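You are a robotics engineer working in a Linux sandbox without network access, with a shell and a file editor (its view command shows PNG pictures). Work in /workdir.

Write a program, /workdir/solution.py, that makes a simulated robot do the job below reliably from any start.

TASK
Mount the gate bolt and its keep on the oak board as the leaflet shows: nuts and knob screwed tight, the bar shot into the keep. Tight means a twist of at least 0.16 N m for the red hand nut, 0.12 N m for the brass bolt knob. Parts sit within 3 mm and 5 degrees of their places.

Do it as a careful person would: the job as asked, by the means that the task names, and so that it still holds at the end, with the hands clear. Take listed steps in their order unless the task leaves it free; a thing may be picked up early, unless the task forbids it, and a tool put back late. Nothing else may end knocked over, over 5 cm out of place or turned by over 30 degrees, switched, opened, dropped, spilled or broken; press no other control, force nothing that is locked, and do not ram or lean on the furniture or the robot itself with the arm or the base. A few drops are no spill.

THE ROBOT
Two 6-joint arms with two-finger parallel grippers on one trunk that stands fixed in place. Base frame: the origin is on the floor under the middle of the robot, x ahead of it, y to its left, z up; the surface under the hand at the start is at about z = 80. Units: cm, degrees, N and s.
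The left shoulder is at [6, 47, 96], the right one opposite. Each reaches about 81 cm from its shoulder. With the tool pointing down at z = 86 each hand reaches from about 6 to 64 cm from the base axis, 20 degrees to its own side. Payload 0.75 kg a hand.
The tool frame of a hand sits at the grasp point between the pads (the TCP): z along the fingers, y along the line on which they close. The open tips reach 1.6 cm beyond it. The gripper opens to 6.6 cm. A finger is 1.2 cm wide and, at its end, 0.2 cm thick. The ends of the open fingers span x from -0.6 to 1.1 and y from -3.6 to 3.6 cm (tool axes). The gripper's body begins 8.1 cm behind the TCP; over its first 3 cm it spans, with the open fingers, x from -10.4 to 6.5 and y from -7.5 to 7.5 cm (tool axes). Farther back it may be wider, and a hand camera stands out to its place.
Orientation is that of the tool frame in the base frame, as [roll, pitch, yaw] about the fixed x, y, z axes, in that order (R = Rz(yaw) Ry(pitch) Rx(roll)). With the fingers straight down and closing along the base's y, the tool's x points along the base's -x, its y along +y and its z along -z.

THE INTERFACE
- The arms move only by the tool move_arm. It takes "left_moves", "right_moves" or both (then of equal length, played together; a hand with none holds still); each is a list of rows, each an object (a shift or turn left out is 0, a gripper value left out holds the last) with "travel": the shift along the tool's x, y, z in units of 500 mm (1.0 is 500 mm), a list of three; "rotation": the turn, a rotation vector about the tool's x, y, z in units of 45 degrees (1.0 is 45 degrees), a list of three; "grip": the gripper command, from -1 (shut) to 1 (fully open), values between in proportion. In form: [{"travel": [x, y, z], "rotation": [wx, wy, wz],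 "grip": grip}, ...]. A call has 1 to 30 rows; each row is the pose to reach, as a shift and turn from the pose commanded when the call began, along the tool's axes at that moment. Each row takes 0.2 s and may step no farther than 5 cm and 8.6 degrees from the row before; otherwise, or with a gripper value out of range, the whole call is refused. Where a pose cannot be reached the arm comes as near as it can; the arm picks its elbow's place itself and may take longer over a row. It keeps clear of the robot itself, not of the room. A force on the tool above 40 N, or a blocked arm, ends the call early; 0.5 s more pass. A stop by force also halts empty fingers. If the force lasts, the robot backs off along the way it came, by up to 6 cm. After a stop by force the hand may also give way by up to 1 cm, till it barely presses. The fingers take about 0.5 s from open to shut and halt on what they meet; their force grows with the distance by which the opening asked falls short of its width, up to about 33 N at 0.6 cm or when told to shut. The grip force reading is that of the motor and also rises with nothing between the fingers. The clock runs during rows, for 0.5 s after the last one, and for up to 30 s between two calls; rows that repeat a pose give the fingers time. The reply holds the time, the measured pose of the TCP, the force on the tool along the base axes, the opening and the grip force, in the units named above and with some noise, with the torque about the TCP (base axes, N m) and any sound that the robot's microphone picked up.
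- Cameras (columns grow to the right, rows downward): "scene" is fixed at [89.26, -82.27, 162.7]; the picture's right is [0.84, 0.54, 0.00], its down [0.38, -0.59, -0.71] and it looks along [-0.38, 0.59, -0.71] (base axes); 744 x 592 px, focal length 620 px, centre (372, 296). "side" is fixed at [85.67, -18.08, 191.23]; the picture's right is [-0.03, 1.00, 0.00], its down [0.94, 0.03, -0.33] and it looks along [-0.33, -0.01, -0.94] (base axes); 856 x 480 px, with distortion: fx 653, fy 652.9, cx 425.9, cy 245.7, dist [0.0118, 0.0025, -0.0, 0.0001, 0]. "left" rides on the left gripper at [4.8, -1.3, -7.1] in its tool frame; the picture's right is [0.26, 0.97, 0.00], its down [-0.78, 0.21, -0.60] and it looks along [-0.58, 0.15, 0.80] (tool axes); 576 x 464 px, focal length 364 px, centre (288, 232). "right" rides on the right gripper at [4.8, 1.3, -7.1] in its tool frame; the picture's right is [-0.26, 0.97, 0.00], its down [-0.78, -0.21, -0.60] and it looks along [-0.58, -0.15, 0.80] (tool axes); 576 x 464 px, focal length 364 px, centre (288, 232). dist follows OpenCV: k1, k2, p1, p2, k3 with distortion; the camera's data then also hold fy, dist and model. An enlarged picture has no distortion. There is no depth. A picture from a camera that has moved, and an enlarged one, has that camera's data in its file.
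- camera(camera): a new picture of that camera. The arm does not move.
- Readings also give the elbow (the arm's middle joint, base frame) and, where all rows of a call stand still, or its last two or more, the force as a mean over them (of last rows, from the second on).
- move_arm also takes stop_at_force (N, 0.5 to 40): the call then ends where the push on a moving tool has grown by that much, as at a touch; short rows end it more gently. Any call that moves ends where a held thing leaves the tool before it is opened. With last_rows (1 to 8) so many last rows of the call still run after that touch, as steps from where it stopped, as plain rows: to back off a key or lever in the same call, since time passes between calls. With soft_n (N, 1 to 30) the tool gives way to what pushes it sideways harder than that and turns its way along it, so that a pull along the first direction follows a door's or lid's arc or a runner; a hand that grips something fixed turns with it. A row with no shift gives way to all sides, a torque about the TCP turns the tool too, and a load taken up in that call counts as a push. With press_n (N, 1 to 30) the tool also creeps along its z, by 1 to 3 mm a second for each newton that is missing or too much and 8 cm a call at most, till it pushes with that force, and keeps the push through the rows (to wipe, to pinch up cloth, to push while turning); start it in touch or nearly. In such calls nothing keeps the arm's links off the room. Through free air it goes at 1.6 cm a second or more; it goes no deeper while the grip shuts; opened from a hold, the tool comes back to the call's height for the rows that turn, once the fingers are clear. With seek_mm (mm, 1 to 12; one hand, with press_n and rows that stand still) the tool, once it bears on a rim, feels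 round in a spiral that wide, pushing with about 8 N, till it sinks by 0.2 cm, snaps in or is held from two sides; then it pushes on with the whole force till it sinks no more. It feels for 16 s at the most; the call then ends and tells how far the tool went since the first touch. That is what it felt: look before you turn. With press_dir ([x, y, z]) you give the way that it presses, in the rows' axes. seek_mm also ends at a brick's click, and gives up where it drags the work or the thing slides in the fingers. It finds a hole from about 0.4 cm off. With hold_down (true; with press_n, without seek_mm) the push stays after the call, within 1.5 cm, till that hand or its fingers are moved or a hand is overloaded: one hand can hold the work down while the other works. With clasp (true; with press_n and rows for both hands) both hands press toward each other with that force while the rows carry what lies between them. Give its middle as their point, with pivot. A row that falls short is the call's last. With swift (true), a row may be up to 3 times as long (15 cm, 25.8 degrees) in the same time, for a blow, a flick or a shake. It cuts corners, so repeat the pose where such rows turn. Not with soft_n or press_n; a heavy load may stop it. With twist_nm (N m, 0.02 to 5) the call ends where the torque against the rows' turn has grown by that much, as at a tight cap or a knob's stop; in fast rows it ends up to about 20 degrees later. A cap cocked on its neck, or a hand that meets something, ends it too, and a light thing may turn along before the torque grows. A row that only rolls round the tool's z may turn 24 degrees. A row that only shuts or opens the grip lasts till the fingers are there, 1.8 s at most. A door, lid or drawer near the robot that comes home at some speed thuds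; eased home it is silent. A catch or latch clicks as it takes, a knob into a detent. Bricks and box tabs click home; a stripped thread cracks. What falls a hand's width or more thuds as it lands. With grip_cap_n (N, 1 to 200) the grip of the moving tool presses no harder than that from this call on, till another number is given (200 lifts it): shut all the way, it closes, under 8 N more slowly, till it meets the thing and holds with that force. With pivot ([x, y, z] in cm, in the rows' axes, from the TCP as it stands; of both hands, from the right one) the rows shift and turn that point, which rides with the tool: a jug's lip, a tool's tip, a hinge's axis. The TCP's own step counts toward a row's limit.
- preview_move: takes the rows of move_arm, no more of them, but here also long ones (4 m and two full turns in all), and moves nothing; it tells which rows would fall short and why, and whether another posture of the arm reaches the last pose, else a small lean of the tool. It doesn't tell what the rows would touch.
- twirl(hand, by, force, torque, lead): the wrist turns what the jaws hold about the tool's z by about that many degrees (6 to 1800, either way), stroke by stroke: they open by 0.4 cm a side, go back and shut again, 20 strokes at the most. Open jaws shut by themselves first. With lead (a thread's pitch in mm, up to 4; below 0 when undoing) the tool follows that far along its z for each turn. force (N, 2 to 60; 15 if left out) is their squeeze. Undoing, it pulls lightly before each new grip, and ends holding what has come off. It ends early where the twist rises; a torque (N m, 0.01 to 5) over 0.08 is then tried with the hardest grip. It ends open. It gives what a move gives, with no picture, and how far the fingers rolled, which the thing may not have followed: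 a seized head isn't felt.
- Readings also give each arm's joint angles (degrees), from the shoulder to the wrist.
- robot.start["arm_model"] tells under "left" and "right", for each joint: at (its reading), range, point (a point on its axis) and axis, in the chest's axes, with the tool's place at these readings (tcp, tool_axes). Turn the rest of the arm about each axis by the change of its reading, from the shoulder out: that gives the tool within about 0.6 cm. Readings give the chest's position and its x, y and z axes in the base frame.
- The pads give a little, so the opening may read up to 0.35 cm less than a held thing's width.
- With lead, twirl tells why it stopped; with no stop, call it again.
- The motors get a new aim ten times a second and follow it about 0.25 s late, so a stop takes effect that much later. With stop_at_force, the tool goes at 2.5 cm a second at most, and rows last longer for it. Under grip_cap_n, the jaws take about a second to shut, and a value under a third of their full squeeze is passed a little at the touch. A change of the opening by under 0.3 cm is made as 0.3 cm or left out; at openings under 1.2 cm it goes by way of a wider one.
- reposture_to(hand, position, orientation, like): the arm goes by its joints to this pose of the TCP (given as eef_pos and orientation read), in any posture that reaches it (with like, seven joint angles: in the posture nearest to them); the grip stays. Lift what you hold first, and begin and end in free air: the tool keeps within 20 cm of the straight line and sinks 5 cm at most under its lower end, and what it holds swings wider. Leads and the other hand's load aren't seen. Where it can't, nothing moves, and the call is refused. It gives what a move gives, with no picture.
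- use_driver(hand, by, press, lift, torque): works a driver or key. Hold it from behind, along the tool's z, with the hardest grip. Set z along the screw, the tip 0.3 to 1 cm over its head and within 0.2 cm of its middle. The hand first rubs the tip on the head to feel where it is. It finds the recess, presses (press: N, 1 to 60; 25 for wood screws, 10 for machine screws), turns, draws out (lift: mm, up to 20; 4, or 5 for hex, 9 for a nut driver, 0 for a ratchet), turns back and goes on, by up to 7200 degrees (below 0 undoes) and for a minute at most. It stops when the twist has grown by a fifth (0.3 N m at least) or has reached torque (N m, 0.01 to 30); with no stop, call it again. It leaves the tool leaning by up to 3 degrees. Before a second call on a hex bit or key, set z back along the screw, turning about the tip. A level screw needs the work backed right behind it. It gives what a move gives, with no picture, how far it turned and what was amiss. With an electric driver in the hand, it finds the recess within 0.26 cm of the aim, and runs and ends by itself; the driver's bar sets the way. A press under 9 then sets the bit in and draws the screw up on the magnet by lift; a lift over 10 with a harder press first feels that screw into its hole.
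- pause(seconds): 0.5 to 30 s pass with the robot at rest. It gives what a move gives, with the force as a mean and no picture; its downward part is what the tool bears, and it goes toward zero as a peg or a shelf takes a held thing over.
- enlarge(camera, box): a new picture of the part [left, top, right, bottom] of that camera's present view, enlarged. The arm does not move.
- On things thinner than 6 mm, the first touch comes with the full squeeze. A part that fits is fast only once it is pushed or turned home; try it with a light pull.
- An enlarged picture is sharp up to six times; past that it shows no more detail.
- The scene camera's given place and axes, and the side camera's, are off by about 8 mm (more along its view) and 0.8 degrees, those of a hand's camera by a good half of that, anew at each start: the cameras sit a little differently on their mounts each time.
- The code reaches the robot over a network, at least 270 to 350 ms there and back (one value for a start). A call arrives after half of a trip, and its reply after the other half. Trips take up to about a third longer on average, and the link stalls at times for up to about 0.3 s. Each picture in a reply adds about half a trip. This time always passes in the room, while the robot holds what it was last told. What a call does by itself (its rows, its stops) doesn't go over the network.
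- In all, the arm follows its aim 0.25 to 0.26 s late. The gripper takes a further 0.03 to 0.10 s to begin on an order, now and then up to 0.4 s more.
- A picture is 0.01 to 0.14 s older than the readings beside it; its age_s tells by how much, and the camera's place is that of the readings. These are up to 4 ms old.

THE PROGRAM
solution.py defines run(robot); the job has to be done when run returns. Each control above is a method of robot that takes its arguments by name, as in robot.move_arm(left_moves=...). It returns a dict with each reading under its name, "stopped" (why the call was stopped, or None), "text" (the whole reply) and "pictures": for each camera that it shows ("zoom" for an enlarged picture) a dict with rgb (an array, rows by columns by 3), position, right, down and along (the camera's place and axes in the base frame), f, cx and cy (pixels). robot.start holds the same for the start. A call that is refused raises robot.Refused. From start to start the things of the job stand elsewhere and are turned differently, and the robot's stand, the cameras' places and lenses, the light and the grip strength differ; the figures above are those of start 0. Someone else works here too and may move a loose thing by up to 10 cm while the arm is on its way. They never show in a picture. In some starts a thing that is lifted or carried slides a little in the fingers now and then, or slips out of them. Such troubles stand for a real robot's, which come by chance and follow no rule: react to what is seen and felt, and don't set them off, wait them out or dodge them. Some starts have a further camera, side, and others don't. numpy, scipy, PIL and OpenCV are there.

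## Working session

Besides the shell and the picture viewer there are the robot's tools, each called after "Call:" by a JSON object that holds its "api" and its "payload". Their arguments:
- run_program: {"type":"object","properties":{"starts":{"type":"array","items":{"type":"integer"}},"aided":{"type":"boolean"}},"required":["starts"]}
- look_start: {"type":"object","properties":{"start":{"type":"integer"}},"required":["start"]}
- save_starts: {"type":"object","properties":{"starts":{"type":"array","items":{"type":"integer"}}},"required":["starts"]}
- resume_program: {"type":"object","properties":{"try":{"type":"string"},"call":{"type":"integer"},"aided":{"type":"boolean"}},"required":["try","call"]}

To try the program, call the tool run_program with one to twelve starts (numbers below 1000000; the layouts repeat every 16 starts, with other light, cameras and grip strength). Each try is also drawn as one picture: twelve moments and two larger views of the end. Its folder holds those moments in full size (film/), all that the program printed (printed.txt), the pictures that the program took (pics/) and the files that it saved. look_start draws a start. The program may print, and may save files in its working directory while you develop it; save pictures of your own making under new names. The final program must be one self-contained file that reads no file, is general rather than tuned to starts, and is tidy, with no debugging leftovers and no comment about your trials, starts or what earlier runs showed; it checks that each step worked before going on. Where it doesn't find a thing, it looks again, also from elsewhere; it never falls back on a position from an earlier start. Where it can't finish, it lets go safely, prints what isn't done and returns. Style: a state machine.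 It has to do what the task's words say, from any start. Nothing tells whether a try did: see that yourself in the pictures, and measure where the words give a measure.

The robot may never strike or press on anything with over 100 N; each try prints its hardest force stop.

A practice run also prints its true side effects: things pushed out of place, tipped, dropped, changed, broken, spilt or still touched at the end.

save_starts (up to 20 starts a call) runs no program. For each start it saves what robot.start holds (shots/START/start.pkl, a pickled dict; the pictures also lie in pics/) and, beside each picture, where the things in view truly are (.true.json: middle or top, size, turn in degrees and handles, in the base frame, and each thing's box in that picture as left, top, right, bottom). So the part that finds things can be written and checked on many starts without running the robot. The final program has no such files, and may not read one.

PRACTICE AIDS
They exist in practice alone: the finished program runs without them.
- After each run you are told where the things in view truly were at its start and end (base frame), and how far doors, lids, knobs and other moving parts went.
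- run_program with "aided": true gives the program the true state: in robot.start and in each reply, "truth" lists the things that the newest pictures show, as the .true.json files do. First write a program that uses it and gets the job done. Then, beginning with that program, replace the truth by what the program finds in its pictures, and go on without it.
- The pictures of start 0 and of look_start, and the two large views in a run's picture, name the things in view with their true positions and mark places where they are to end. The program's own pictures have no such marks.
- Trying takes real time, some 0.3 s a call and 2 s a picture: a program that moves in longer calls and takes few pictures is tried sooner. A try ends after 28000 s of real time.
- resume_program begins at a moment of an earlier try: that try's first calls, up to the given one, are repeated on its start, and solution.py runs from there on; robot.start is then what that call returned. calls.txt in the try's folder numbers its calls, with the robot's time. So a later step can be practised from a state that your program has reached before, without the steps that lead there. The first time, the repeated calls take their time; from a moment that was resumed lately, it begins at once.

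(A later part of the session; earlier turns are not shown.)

View /workdir/runs/049_start118/film.png

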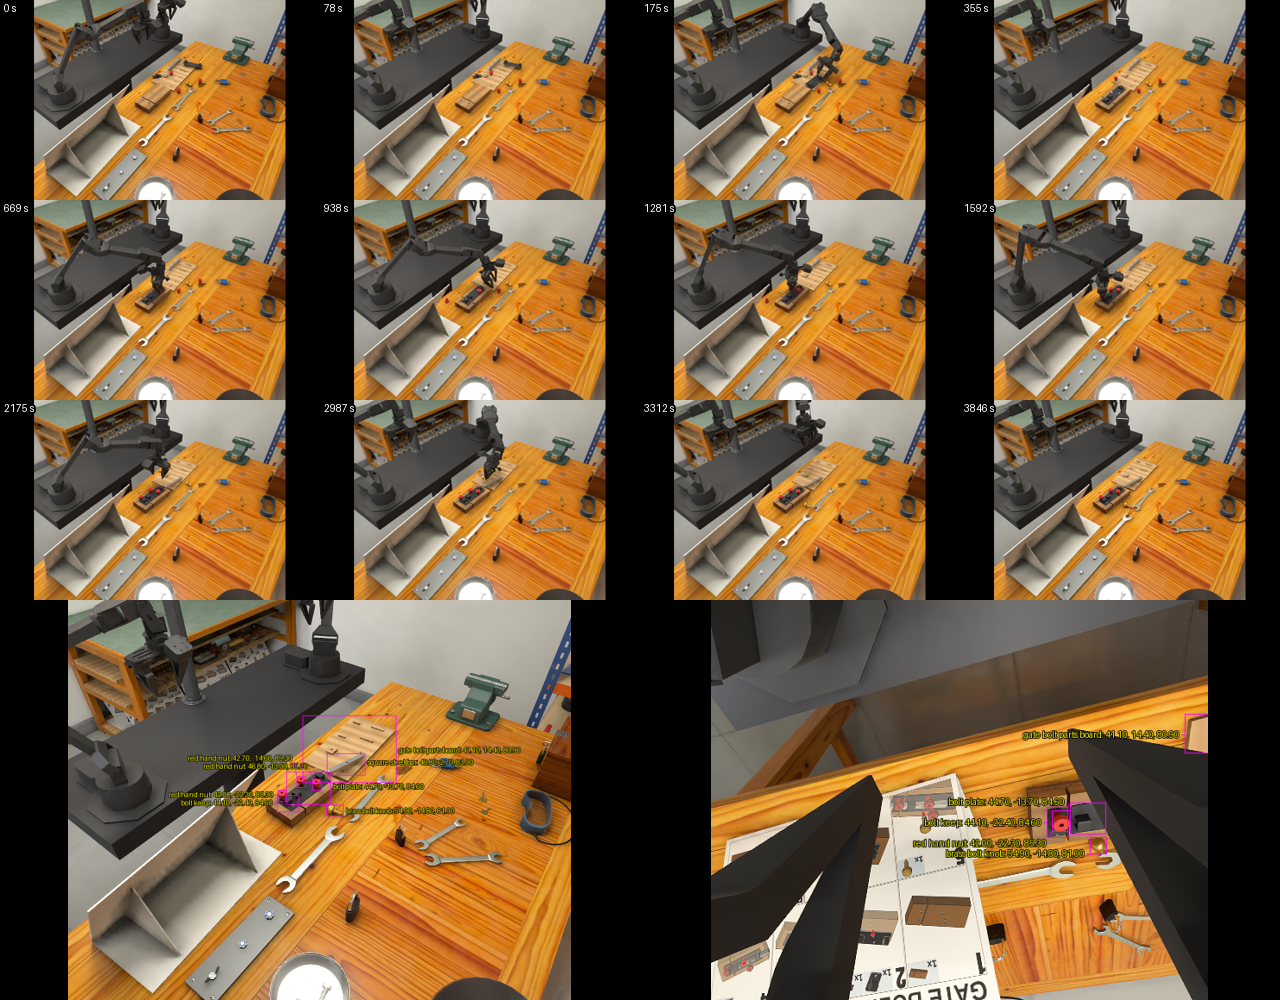

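```bash
cd /workdir; cat dev/src/80_job.py
```

```text
# ---------------------------------------------------------------- the job

class State(Enum):
    CALIBRATE = auto()
    SURVEY = auto()
    REVIEW = auto()
    PLAN = auto()
    HAUL = auto()
    PICK = auto()
    RELAY = auto()
    HAND_OVER = auto()
    SEAT = auto()
    CHECK = auto()
    SCREW = auto()
    TIGHTEN = auto()
    INSERT = auto()
    SHOOT = auto()
    LOOSEN = auto()
    INSPECT = auto()
    SLIDE = auto()
    RECOVER = auto()
    GIVE_UP = auto()
    DONE = auto()


def around(xy, radius, heights):
    return np.array([[xy[0] + x, xy[1] + y, z] for x in (-radius, radius) for y in (-radius, radius) for z in heights])


GUIDE_MARKS = np.vstack([around((REAR_GUIDE + 0.5, 0), 1.0, (SHEET, GUIDE_TOP)), around((REAR_GUIDE + 1, 0), 3, [0])])


class Job:
    """Each state is a method of the same name that returns the next state."""

    SETBACKS = 7  # allowed for each step
    RUNNING_GRIP = 22.0

    def __init__(self, robot):
        self.bench = Bench()
        self.hands = Hands(robot, self.bench)
        self.state, self.todo, self.step = State.CALIBRATE, list(STEPS), STEPS[0]
        self.arm = self.choice = None
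        self.doubted = None  # the present part at a pose on the oak board where it may have been left
        self.surveys = self.setbacks = self.plans = self.strokes = self.hauls = self.jams = self.inspections = 0

    @property
    def troubles(self):
        return Setback, self.hands.robot.Refused, np.linalg.LinAlgError

    def advance(self):
        try:
            self.state = getattr(self, self.state.name.lower())()
        except self.troubles as setback:
            print(f"{self.step.name}, {self.state.name.lower()}: {setback}")
            self.setbacks += 1
            self.state = State.RECOVER if self.setbacks <= self.SETBACKS else State.GIVE_UP

    def planner(self, step=None):
        return Planner(self.bench, self.hands.arms, step or self.step)

    def finish_step(self):
        print(f"{self.step.name}: done")
        self.todo.remove(self.step)
        self.setbacks = self.plans = self.strokes = self.hauls = self.jams = 0
        self.doubted = None
        return State.PLAN

    def doubt(self, why):
        """The present part no longer counts as mounted, until a look from elsewhere shows that it is."""
        self.doubted = self.bench.mounted.pop(self.step.name)
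        raise Setback(f"the {self.step.kind.name} {why}")

    def marks(self):
        """Points on the oak board that show where the present part has to go."""
        kind, place = self.step.kind, self.step.place
        if kind is BAR:
            return GUIDE_MARKS
        if kind is KNOB:
            return around(self.bench.mounted["bar"].T[:2, 3], 0.6, [BAR_Z + 0.65])
        studs = {PLATE: STUDS[:2], KEEP: [STUDS[2], (KEEP_X, 2)], NUT: [place[:2, 3]]}[kind]
        return np.vstack([around(xy, 0.35, (SHEET, STUD_TOP)) for xy in studs])

    def calibrate(self):
        return self.survey(calibrate=True)

    def survey(self, calibrate=False):
        calibrate = calibrate or any(arm.mount is arm.given_mount for arm in self.hands.arms)
        self.surveys += 1
        views, matches = self.hands.look_round(self.surveys - 1, calibrate)
        if matches < 40 and not self.bench.oak:
            raise Setback("too little of the table is seen to check the arms against")
        missed = self.bench.survey(views, [step.kind for step in self.todo if step.name not in self.bench.mounted])
        if OAK in missed:
            raise Setback("the oak board is not found")
        return State.REVIEW if self.doubted and self.step.name not in self.bench.mounted else State.PLAN

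    def review(self):
        """Looks closely whether the present part is on the oak board after all."""
        step, bench, part = self.step, self.bench, self.doubted
        self.hands.hover(self.arm, part.corners, 90 * (self.setbacks % 3 - 1))
        if not self.is_in_place(part):
            return State.PLAN
        bench.mounted[step.name], self.doubted = part, None
        bench.loose = [thing for thing in bench.loose if thing.kind is not step.kind
                       or thing.kind is NUT and np.linalg.norm(thing.middle - bench.on_oak(step.name).middle) > 2]
        return self.finish_step() if step.kind in (PLATE, KEEP) else State.PLAN

    def plan(self):
        self.step, self.plans = (self.todo or STEPS[-1:])[0], self.plans + 1
        if self.plans > 14:
            self.plans = 0
            raise Setback("no headway")
        self.choice = self.hauls < 2 and PLATE.name in self.bench.mounted and self.better_berth()
        if self.choice:
            return State.HAUL
        if not self.todo:
            return State.INSPECT
        if self.step.name in self.bench.mounted:
            return State.SHOOT if self.step.kind is BAR else State.SCREW
        things = [thing for thing in self.bench.loose if thing.kind is self.step.kind]
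        self.choice = self.planner().fetch(things)
        if not self.choice:
            raise Setback(f"the {self.step.kind.name} is {'out of reach' if things else 'not found'}")
        self.arm = self.choice.arm
        return State.PICK

    def better_berth(self):
        """How to haul the oak board to a much better place, or None. Screwing makes it creep from its first place,
        and even there it may stand too far off, or too near the leaflet, for a hand to screw."""
        bench, was = self.bench, self.bench.oak.T

        def cost(T):
            bench.oak.T = T
            try:
                return bench.misplacement() + (self.planner().screwing() if self.todo else 0)
            finally:
                bench.oak.T = was

        limit = cost(was) - (2.4 if self.todo else 3.4)
        ways = [0 * X] + [way * rot(yaw * Z)[0] for way in (1.5, 2.5) for yaw in range(0, 360, 45)]
        berths = [shift(way) @ flat(bench.home, was) for way in ways if np.linalg.norm(way) < limit]
        picks = (self.planner(STEPS[0]).hauling(T) for T in sorted(berths, key=cost) if cost(T) < limit)
        return next(filter(None, picks), None)

    def haul(self):
        """Draws the oak board to the chosen place by the plate's rear guide."""
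        oak, hands, pick = self.bench.oak, self.hands, self.choice
        arm, hold = pick.arm, STEPS[0].place @ pick.T
        self.hauls += 1
        hands.park(hands.other(arm))
        arm.jaws(arm.WIDEST)
        hands.travel(arm, oak.T @ hold @ shift(0, 0, -4))
        hands.sight_oak(arm, GUIDE_MARKS)
        arm.jaws(pick.grip.opening)
        hands.close_in(arm, oak.T @ hold, pick.grip)
        hold, way = inv(oak.T) @ arm.T, (pick.spot - oak.T)[:3, 3] * [1, 1, 0]
        goal = arm.within_reach(flat(pick.spot, oak.T) @ hold)
        for _ in range(2):  # the board's friction holds the soft arm back, so it is then aimed beyond its goal
            arm.slide_to(goal, 0.3, learn=False)
            short = arm.miss(goal, PAD)[:3] * [1, 1, 0]
            goal = arm.within_reach(shift(np.clip(short, -2, 2)) @ goal)
        arm.slide_to(shift(-0.15 * unit(way)) @ arm.T, 0.3, learn=False)  # so that the arm does not spring on
        oak.T = flat(arm.T @ inv(hold), oak.T)
        hands.let_go(arm)
        arm.jaws(arm.WIDEST)
        hands.sight_oak(arm, GUIDE_MARKS)
        return State.PLAN

    def pick(self):
        arm, pick, thing, kind = self.arm, self.choice, self.choice.thing, self.step.kind
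        self.hands.park(self.hands.other(arm))
        self.hands.travel(arm, thing.T @ pick.T @ shift(0, 0, -HOVER))
        view, planned = arm.look(thing.corners, 2.5), thing.T @ pick.T
        ground = shift(*thing.middle[:2], max(TABLE, thing.corners[:, 2].min() - 0.4))
        T, share = recognise(kind, [thing.T] + [ground @ rest for rest in kind.rests if kind is NUT], view)
        if kind in (PLATE, KEEP) and share < 0.66:
            flipped, its_share = recognise(kind, [T @ FLIP], view)
            T, share = (flipped, its_share) if its_share > max(0.7, share + 0.15) else (T, share)
        if share < 0.85 * kind.sure:
            self.bench.refuted.append(thing)
            raise Setback(f"the {kind.name} is not where it was")
        thing.T = self.bench.rested(kind, alike(kind, T, thing.T), view)
        if kind is BAR and hole_depth(thing.T, [view]) < UNSEEN:
            thing.T = hole_up(thing.T, [view])
        change = difference(thing.T @ pick.T @ shift(PAD), planned @ shift(PAD))
        cramped = strain(arm, thing.T @ pick.T, pick.grip.opening, Room(self.bench.boxes(thing))) > pick.cost + 3
        if cramped or np.linalg.norm(change[:3]) > 1.2 or np.linalg.norm(change[3:]) > 7:
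            return State.PLAN
        arm.jaws(pick.grip.opening)
        self.hands.grasp(arm, thing, pick, view, lying=True)
        self.bench.loose.remove(thing)
        arm.slide_to(shift(0, 0, HOVER / 2) @ arm.T, 0.8)
        self.hands.sight_held(arm)
        self.doubted = None
        if pick.spot is not None:
            return State.RELAY
        return State.HAND_OVER if pick.grip.use == GIVE else State.INSERT if kind is BAR else State.SEAT

    def relay(self):
        self.hands.set_down(self.arm, self.choice.spot)
        return State.PLAN

    def offer(self, giver, taker):
        """Holds the part out to the other hand, which looks at it; returns it, the way to take it and the picture."""
        kind = self.step.kind
        _, meeting = self.planner().meeting(giver, inv(giver.held.T), giver.grip.opening)
        if not meeting:
            raise Setback("the hands cannot meet")
        place, take = meeting
        self.hands.park(taker)
        self.hands.travel(giver, place @ inv(giver.held.T))
        self.hands.sight_held(giver)
        thing = Thing(kind, giver.load)
        self.hands.travel(taker, thing.T @ take.T @ shift(0, 0, -HOVER))
        view = taker.look(thing.corners, 2.0)
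        T, share = recognise(as_offered(kind), [thing.T], view)
        if share < 0.7 * kind.sure:
            raise Setback(f"the {kind.name} is not seen in the other hand")
        thing.T = alike(kind, T, thing.T)
        return thing, take, view

    def hand_over(self):
        giver, taker, kind = self.arm, self.hands.other(self.arm), self.step.kind
        faces = [giver.held.T @ turn(roll * X) for roll in ((0, 180, 90, -90) if kind is BAR else (0,))]
        for giver.held.T in [T for T in faces if kind is not BAR or T[2, 2] > -0.5]:
            thing, take, view = self.offer(giver, taker)
            if kind is not BAR or hole_depth(thing.T, [view]) >= UNSEEN:
                break
        else:
            raise Setback("the bar's hole is not seen")
        taker.jaws(take.grip.opening)
        self.hands.grasp(taker, thing, take, view, lying=False)
        self.hands.let_go(giver, 1.8, HOVER)
        self.hands.park(giver)
        self.hands.sight_held(taker)
        self.arm = taker
        return State.INSERT if kind is BAR else State.SEAT

    def place_of(self, step):
        """Where a part belongs on the oak board, as the parts under it really lie."""
        return shift(*self.bench.mounted["bar"].T[:2, 3], step.place[2, 3]) if step.kind is KNOB else step.place

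    def arc(self, arm, grip=None):
        first, last = self.planner().arc(arm, grip or SCREWING[self.step.kind])
        if first - last < 30:
            raise Setback("there is no room to turn the hand")
        return first, last

    def first_stroke(self, arm):
        """The spin at which the held part meets its place, and by how much it is then screwed."""
        G = inv(arm.held.T)
        if not self.step.thread:
            return self.planner().mounting(arm, G, arm.grip.opening)[1], 0
        if angle(G[:3, 2], -Z) > 22:
            raise Setback(f"the {self.step.kind.name} has tipped in the fingers")
        first, last = self.arc(arm, replace(arm.grip, T=G))
        stroke = min(first - last - 8, 360 if angle(G[:3, 2], -Z) < 4 else 110)
        return turn((first + last + stroke) / 2 * Z), stroke

    def seat(self):
        arm, step, bench, hands = self.arm, self.step, self.bench, self.hands
        depth = step.entry - step.thread if step.thread else 0.5
        for aside in (0 * X, 0 * X, 0.15 * X, -0.15 * X, 0.15 * Y, -0.15 * Y):
            spin, stroke = self.first_stroke(arm)
            T = bench.oak.T @ self.place_of(step) @ spin @ inv(arm.held.T)
            hands.travel(arm, hands.vantage(arm, T, apply(bench.oak.T, self.marks())))
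            views = hands.sight_oak(arm, self.marks())
            if step.kind is KNOB:
                bench.refit("bar", views, (0.3, 0.05, 0.01, 0.01, 0.01, 0.2), CLOSE_SPANS[1:])
            hands.sight_marks(views, self.marks())
            T = bench.oak.T @ self.place_of(step) @ spin @ inv(arm.held.T)
            if step.thread and np.linalg.norm((T - arm.T)[:2, 3]) > 1.5:  # across above the nuts, then down
                arm.slide_to(arm.within_reach(shift(0, 0, 3.5) @ T))
            arm.slide_to(shift(0, 0, step.entry + 0.8) @ T)
            hands.sight_held(arm)
            hands.sight_marks(hands.glance(arm, self.marks()), self.marks())
            goal = bench.oak.T @ self.place_of(step) @ shift(aside) @ spin
            self.doubted = Thing(step.kind, self.place_of(step) @ shift(0, 0, max(0, step.thread - PITCH)))
            past = hands.lower(arm, goal, step.entry, depth)
            if self.start_thread(goal, past - depth, stroke) if stroke else past > 0.2 and hands.is_down(arm, goal):
                break
            arm.slide_to(shift(0, 0, goal[2, 3] + step.entry + 1 - arm.load[2, 3]) @ arm.T, 0.5, learn=False)
        else:
            raise Setback(f"the {step.kind.name} does not go on")
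        if step.thread:
            bench.mounted[step.name], self.doubted, arm.held = self.doubted, None, None
            if angle(arm.T[:3, 2], -Z) > 4:
                hands.let_go(arm)
            return State.SCREW
        hands.let_go(arm, 1.0)
        return State.CHECK

    def start_thread(self, goal, deeper, stroke):
        """Turns the held part if it stands where its thread begins, or that much deeper; true if the thread took."""
        arm, T = self.arm, self.arm.load
        if not -0.45 < deeper < 0.4 or np.linalg.norm((T - goal)[:2, 3]) > 0.4 or angle(T[:3, 2], Z) > 9:
            return False
        self.hands.wind(arm, pose(swing(T[:3, 2], Z) @ T[:3, :3], T[:3, 3]), stroke, 2.5)
        return self.hands.is_fast(arm, self.marks())

    def is_in_place(self, part):
        """Whether the hand's camera shows the present part as it is meant to be on the oak board."""
        step, bench, kind = self.step, self.bench, self.step.kind
        found = bench.mounted[step.name] = Thing(kind, part.T)
        sigma = (0.1, 0.1, 0.3, 0.5, 0.5, 0.01) if step.thread else (0.3, 0.3, 0.5, 3, 3, 2)
        try:
            views = self.hands.sight_oak(self.arm, part.corners, step.name)
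            self.hands.sight_marks(views, self.marks(), step.name)
            share = bench.refit(step.name, views, sigma, CLOSE_SPANS)
< truncated lines 314-336 >
...Z)

        far = np.linalg.norm(arm.miss(place() @ grip.T, PAD)[:3]) > 1.5
        arm.held = None
        arm.jaws(grip.opening)
        arm.realign()
        if far:
            hands.travel(arm, place() @ grip.T @ shift(0, 0, -3))
        else:
            arm.roll(arm.joints_for(place() @ grip.T)[5] - arm.q[5])
        views = hands.sight_oak(arm, part.corners, step.name)
        if bench.refit(step.name, views, (0.1, 0.1, 0.3, 0.5, 0.5, 0.01), CLOSE_SPANS[1:]) < 0.8 * step.kind.sure:
            self.doubt("is not seen on its thread")
        if step.kind is KNOB:
            bench.mounted["bar"].T = shift(part.T[0, 3], 0, BAR_Z)
        if not far and np.linalg.norm(arm.miss(place() @ grip.T, PAD)[:2]) > 1.0:
            hands.back_off(arm, 4.0)
            return self.regrip(spin, force)
        try:
            hands.close_in(arm, place() @ grip.T, grip, force)
        except Setback:
            self.doubt("is not felt on its thread")
        return place()

    def choose_screwing_arm(self):
        """Goes on with the hand that still holds the part, or else with the one that can turn it farthest."""
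        if self.arm.opening:
            arcs = [(self.planner().arc(arm, SCREWING[self.step.kind]), arm) for arm in self.hands.arms]
            self.arm = max(arcs, key=lambda found: found[0][0] - found[0][1] + 60 * (found[1] is self.arm))[1]
            self.hands.park(self.hands.other(self.arm))

    def screw(self):
        step = self.step
        self.choose_screwing_arm()
        first, last = self.arc(self.arm)
        T = self.regrip(first, self.RUNNING_GRIP)
        self.strokes += (first - last) / 360
        if self.strokes > step.thread / PITCH + 5:
            self.strokes = 0
            raise Setback(f"the {step.kind.name} does not get tight")
        tight = self.hands.wind(self.arm, T, first - last - 5, 1.5)
        part = self.bench.mounted[step.name]
        part.T = shift(0, 0, 0 if tight else -PITCH * (first - last) / 360) @ part.T
        if not tight:
            return State.SCREW
        self.hands.let_go(self.arm)
        return State.TIGHTEN

    def tighten(self):
        step, arm = self.step, self.arm
        first, last = self.arc(arm)
        T, turned = self.regrip(first, 200), 0
        while arm.twist < step.torque:
            turned += 2.5 if arm.twist > 0.06 else 5
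            if turned > min(45, first - last):
                return State.SCREW
            arm.follow([arm.joints_for(T @ shift(0, 0, -0.1) @ turn(-turned * Z) @ SCREWING[step.kind].T)], False, 4.0)
        height = self.bench.mounted[step.name].T[2, 3] - step.place[2, 3]
        self.hands.let_go(arm)
        if height > 0.75 * step.thread and self.setbacks < 3:
            raise Setback(f"the {step.kind.name} is tight but stands {height:.1f} cm too high")
        self.bench.mounted[step.name].T = self.place_of(step)
        return self.finish_step()

    def channel(self, x):
        """The bar's pose in the guides with its middle at x on the oak board. Once through the rear guide its
        nose is kept down on the plate, where it cannot miss the next one's height."""
        through = ramp(x, GATES[0] + 2, GATES[1] - 2)
        nose = self.bench.on_oak("bolt plate").T @ shift(x + 8.5 - PLATE_X, 0, BAR_Z + 0.08 * (1 - through))
        return nose @ turn(0.8 * through * Y) @ shift(-8.5, 0, 0)

    def bar_x(self, arm):
        return (inv(self.bench.oak.T) @ arm.load)[0, 3]

    def feed(self, arm, gate):
        """Takes the held bar's nose into a guide; if it pushes the board along instead, it is aimed otherwise."""
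        nose = apply(arm.held.T, 8.5 * X)
        first = gate == GATES[0]
        aims = [shift(aside) for aside in (0 * Y, 0 * Y, 0.25 * Z, 0.25 * Y, -0.25 * Y, -0.25 * Z)] if first else [
            turn(tilt) for tilt in (0 * Y, 0.8 * Y, 0.5 * Y + 1.6 * Z, 0.5 * Y - 1.6 * Z)]
        for aim in aims:
            arm.slide_to(self.channel(gate - 0.6) @ aim @ inv(arm.held.T), 0.5, learn=first)
            self.hands.watch_bar(arm)
            T, along = self.channel(gate - 0.3) @ aim @ inv(arm.held.T), self.bench.oak.T[:3, 0]
            arm.settle(T, nose, along, 0.06 if first else 0.12, 0.25)
            T = shift(1.4 * along) @ T
            arm.slide_to(T, 0.2, learn=False)
            short = arm.miss(T, PAD)[:3] @ along
            if short > 0.2:
                arm.slide_to(shift(min(short, 0.8) * along) @ T, 0.2, learn=False)
            self.hands.watch_bar(arm)
            if self.bar_x(arm) > gate + 0.7:
                return
        arm.slide_to(self.channel(gate - 1.5) @ inv(arm.held.T), 0.5)
        raise Setback("the bar does not go into the guide")

    def glide(self, arm, end):
        """Slides the held bar along its guides; false if it takes the board with it instead."""
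        for x in np.linspace(self.bar_x(arm), end, 2 + int(max(0, end - self.bar_x(arm)) / 2.5))[1:]:
            arm.slide_to(self.channel(x) @ inv(arm.held.T), 0.4, learn=False)
            self.hands.watch_bar(arm)
            if self.bar_x(arm) < x - 1:
                return False
        return True

    def push(self, arm):
        """Slides the held bar on as far as the hand can go with it."""
        self.hands.choose_watcher(arm)
        end = self.planner().farthest(arm, inv(arm.held.T), arm.grip.width, self.bar_x(arm))
        for gate in GATES[GATES + 0.7 > self.bar_x(arm)]:
            if end < gate + 1.1:
                end = min(end, gate - 0.5)
                break
            if self.bar_x(arm) < gate - 3.5 and not self.glide(arm, gate - 2.5):
                return
            self.feed(arm, gate)
        self.glide(arm, end)

    def insert(self):
        arm, bench, hands = self.arm, self.bench, self.hands
        arm.held.T = alike(BAR, arm.held.T, inv(arm.grip.T))
        T = self.channel(BAR_BALANCED - 1) @ inv(arm.held.T)
        hands.travel(arm, hands.vantage(arm, T, apply(bench.oak.T, self.marks()), (4.5, 6)))
        hands.sight_oak(arm, self.marks())
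        arm.slide_to(arm.within_reach(shift(0, 0, 3.5) @ self.channel(BAR_START - 0.8) @ inv(arm.held.T)))
        hands.sight_held(arm)
        arm.slide_to(self.channel(BAR_START - 0.8) @ inv(arm.held.T), 0.8)
        hands.sight_held(arm)
        try:
            self.push(arm)
            if self.bar_x(arm) < BAR_HELD:
                raise Setback("the hand cannot take the bar far enough")
        except Setback:
            self.withdraw(arm)
            raise
        bench.mounted["bar"] = Thing(BAR, bar_at_rest(self.bar_x(arm)))
        hands.let_go(arm)
        return State.SHOOT

    def withdraw(self, arm):
        """Draws the bar back out of the guide. Unless it is seen to come out, it counts as being in there."""
        bench, x = self.bench, self.bar_x(arm)
        bench.mounted["bar"] = Thing(BAR, bar_at_rest(x))
        if arm.width > 0.5:
            arm.slide_to(shift(min(0, BAR_START - 1 - x) * bench.oak.T[:3, 0]) @ arm.T, 0.4)
            self.hands.sight_oak(arm, self.marks(), "bar")
        if self.bar_x(arm) < GATES[0]:
            del bench.mounted["bar"]

    def refit_bar(self, views):
        """Measures where the bar lies in the guides; returns how far along the oak board its middle is."""
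        bar, sigma = self.bench.mounted["bar"], (0.5, 0.1, 0.1, 0.1, 2, 1)
        if bar.T[0, 3] > GATES[1] + 0.7:
            bar.T, sigma = shift(bar.T[0, 3], 0, BAR_Z), (0.5, 0.05, 0.01, 0.01, 0.01, 0.3)
        if self.bench.refit("bar", views, sigma, (0.8,) + CLOSE_SPANS) < 0.8 * BAR.sure:
            self.doubt("is not seen in the guides")
        return bar.T[0, 3]

    def sight_bar(self, arm):
        points = apply(self.bench.mounted["bar"].T, [[-8.5, 0, 0], [1, 0, 0]])
        return self.refit_bar(self.hands.sight_oak(arm, points, "bar"))

    def shoot(self):
        bench, hands, bar = self.bench, self.hands, self.bench.mounted["bar"]
        self.strokes += 1
        if self.strokes > 7:
            self.strokes = 0
            raise Setback("the bar does not go home")
        x = bar.T[0, 3]
        pick = self.planner().pushing(BAR_ENDS, x) if x < GATES[2] - 1.7 else None
        pick = pick or self.planner().pushing(BAR_NUDGES, x)
        if not pick:
            raise Setback("the bar's end is out of reach")
        arm, grip = pick.arm, pick.grip
        self.arm = arm
        hands.park(hands.other(arm))
        arm.jaws(arm.WIDEST)
        hands.travel(arm, bench.on_oak("bar").T @ grip.T @ shift(0, 0, -3.5))
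        x = self.sight_bar(arm)
        if x < BAR_X - 0.5:
            T = bench.on_oak("bar").T
            arm.jaws(grip.opening)
            if grip.width:
                hands.close_in(arm, T @ grip.T, grip)
                T = flat(T, bench.oak.T @ shift(0, 0, BAR_Z)) if bar.T[0, 3] > REAR_GUIDE else T
                arm.held, arm.grip = Thing(BAR, gripped(BAR, inv(arm.T) @ T)), grip
                try:
                    self.push(arm)
                finally:
                    bar.T = bar_at_rest(self.bar_x(arm))
                hands.let_go(arm)
            else:
                P = placed(grip.T, hand_balls(0.0, arm.sign, FINE))
                slack = -8.5 - P[np.abs(P[:, 2]) < 0.55, 0].max()
                arm.slide_to(T @ shift(slack - 0.5, 0, 0) @ grip.T, 0.8)
                arm.settle(T @ shift(slack - 0.4, 0, 0) @ grip.T, PAD, T[:3, 0], 0.08)
                way = min(BAR_X + 0.1, max(bar.T[0, 3], GATES[2]) + 1.8) - bar.T[0, 3]
                arm.slide_to(T @ shift(slack + way, 0, 0) @ grip.T, 0.25)
                bar.T = shift((inv(bench.oak.T) @ arm.T @ inv(grip.T))[0, 3] - slack, 0, BAR_Z)
                arm.slide_to(shift(-0.5 * T[:3, 0]) @ arm.T)
                arm.jaws(arm.WIDEST)
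                hands.back_off(arm, 3.5)
            self.sight_bar(arm)
        if bar.T[0, 3] > BAR_X - 0.55:
            return self.finish_step()
        jammed = GATES[2] - 0.4 < bar.T[0, 3] < x + 0.25
        self.jams += int(jammed)
        return State.GIVE_UP if self.jams > 10 else State.LOOSEN if jammed and self.jams > 1 else State.SHOOT

    def loosen(self):
        """Slackens the next nut, the keep's first, so that the bar can draw the keep and the plate into line.
        It is tightened again once the bar is home."""
        self.step, self.strokes = NUT_STEPS[(1 - self.jams) % 3], 0
        if self.step not in self.todo:
            self.todo.insert(1, self.step)
        self.choose_screwing_arm()
        arm, (first, last) = self.arm, self.arc(self.arm)
        T = self.regrip(last + 5, 200)
        for turned in np.arange(5, min(60, first - last), 5):
            arm.follow([arm.joints_for(T @ shift(0, 0, -0.1) @ turn(turned * Z) @ SCREWING[NUT].T)], False, 4.0)
            if arm.twist < (-0.5 if turned < 35 else -0.17):
                raise Setback("the nut does not come loose")
        self.hands.let_go(arm)
        return State.PLAN

    def inspect(self):
        """Looks the finished work over, and goes back to what is not in its place."""
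        arm, bench, hands = self.arm, self.bench, self.hands
        self.inspections += 1
        points = np.vstack([thing.corners for thing in bench.mounted.values()])
        hands.hover(arm, points)
        views = hands.sight_oak(arm, points, "bar")
        hands.sight_marks(views, points, "bar")
        for step in (step for step in STEPS if step.kind is not BAR):
            if bench.refit(step.name, views, (0.2, 0.1, 0.03, 0.3, 0.3, 0.5), CLOSE_SPANS) < 0.8 * step.kind.sure:
                print(f"{step.name}: not plainly seen in the last look")
        off = bench.mounted["knob"].T[0, 3] - BAR_X
        bench.mounted["bar"].T = shift(BAR_X + off, 0, BAR_Z)
        if abs(off) > 0.1 and self.inspections < 5:
            return State.SLIDE
        if abs(off) > 0.3:
            print(f"not done: the bar is {abs(off):.1f} cm from its place")
        for arm in hands.arms:
            hands.park(arm)
        return State.DONE

    def slide(self):
        """Moves the bar to its place by its knob."""
        arm, bench = self.arm, self.bench
        off = bench.mounted["bar"].T[0, 3] - BAR_X
        self.regrip(np.mean(self.arc(arm)), self.RUNNING_GRIP)
        goal = shift(-off * bench.oak.T[:3, 0]) @ arm.T
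        arm.slide_to(goal, 0.2, learn=False)
        arm.settle(goal, PAD, within=0.06)
        for name in ("bar", "knob"):
            bench.mounted[name].T = shift(-off, 0, 0) @ bench.mounted[name].T
        self.hands.let_go(arm)
        return State.INSPECT

    def carries(self, arm):
        """Whether the hand holds a part that is surely free of the oak board."""
        if not arm.held or arm.width < 0.5 or self.step.name in self.bench.mounted:
            return False
        threading = self.step.thread and self.doubted
        return not threading or np.linalg.norm((self.bench.oak.T @ self.doubted.T - arm.load)[:3, 3]) > 0.45

    def free_hands(self):
        """Gets both hands clear of the work, and sets down what they hold."""
        for arm in self.hands.arms:
            if not self.carries(arm):
                self.hands.let_go(arm, 1.0 * (arm.opening < 0.1), 4.0 * (arm.T[2, 3] < TABLE + 20))
        for arm in self.hands.arms:
            if arm.held:
                self.hands.park(self.hands.other(arm))
                arm.slide_to(shift(0, 0, 2) @ arm.T)
                self.hands.set_down(arm, self.spare_spot(arm))
                self.doubted = None

    def spare_spot(self, arm):
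        """Where the held part can be laid down: as it lay before, or else with the hand pointing down."""
        taken, first = self.choice.thing, self.choice.thing.T @ self.choice.T
        upright = shift(taken.middle) @ DOWN @ turn(-40 * (taken.kind is KNOB) * Y)  # the knob cannot stand on its tip
        for grip in (replace(arm.grip, T=inv(arm.held.T)), arm.grip):
            thing = Thing(taken.kind, (upright if grip.use == MOUNT else first) @ inv(grip.T))
            thing.T = shift(0, 0, taken.corners[:, 2].min() - thing.corners[:, 2].min()) @ thing.T
            pick = self.planner().relay(thing, [Pick(arm, thing, np.eye(4), grip)], self.hands.room(arm), False)[1]
            if pick:
                return pick.spot @ grip.T @ arm.held.T
        return first @ arm.held.T

    def recover(self):
        self.free_hands()
        self.todo[:0] = [step for step in STEPS if step not in self.todo and step.name not in self.bench.mounted]
        return State.SURVEY

    def give_up(self):
        try:
            self.free_hands()
            for arm in self.hands.arms:
                self.hands.park(arm)
        except self.troubles as setback:
            print(f"could not clear the hands: {setback}")
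        print("not done:", ", ".join(step.name for step in self.todo) or "the last look over the work")
        return State.DONE


def run(robot):
    job = Job(robot)
    while job.state is not State.DONE:
        job.advance()
```

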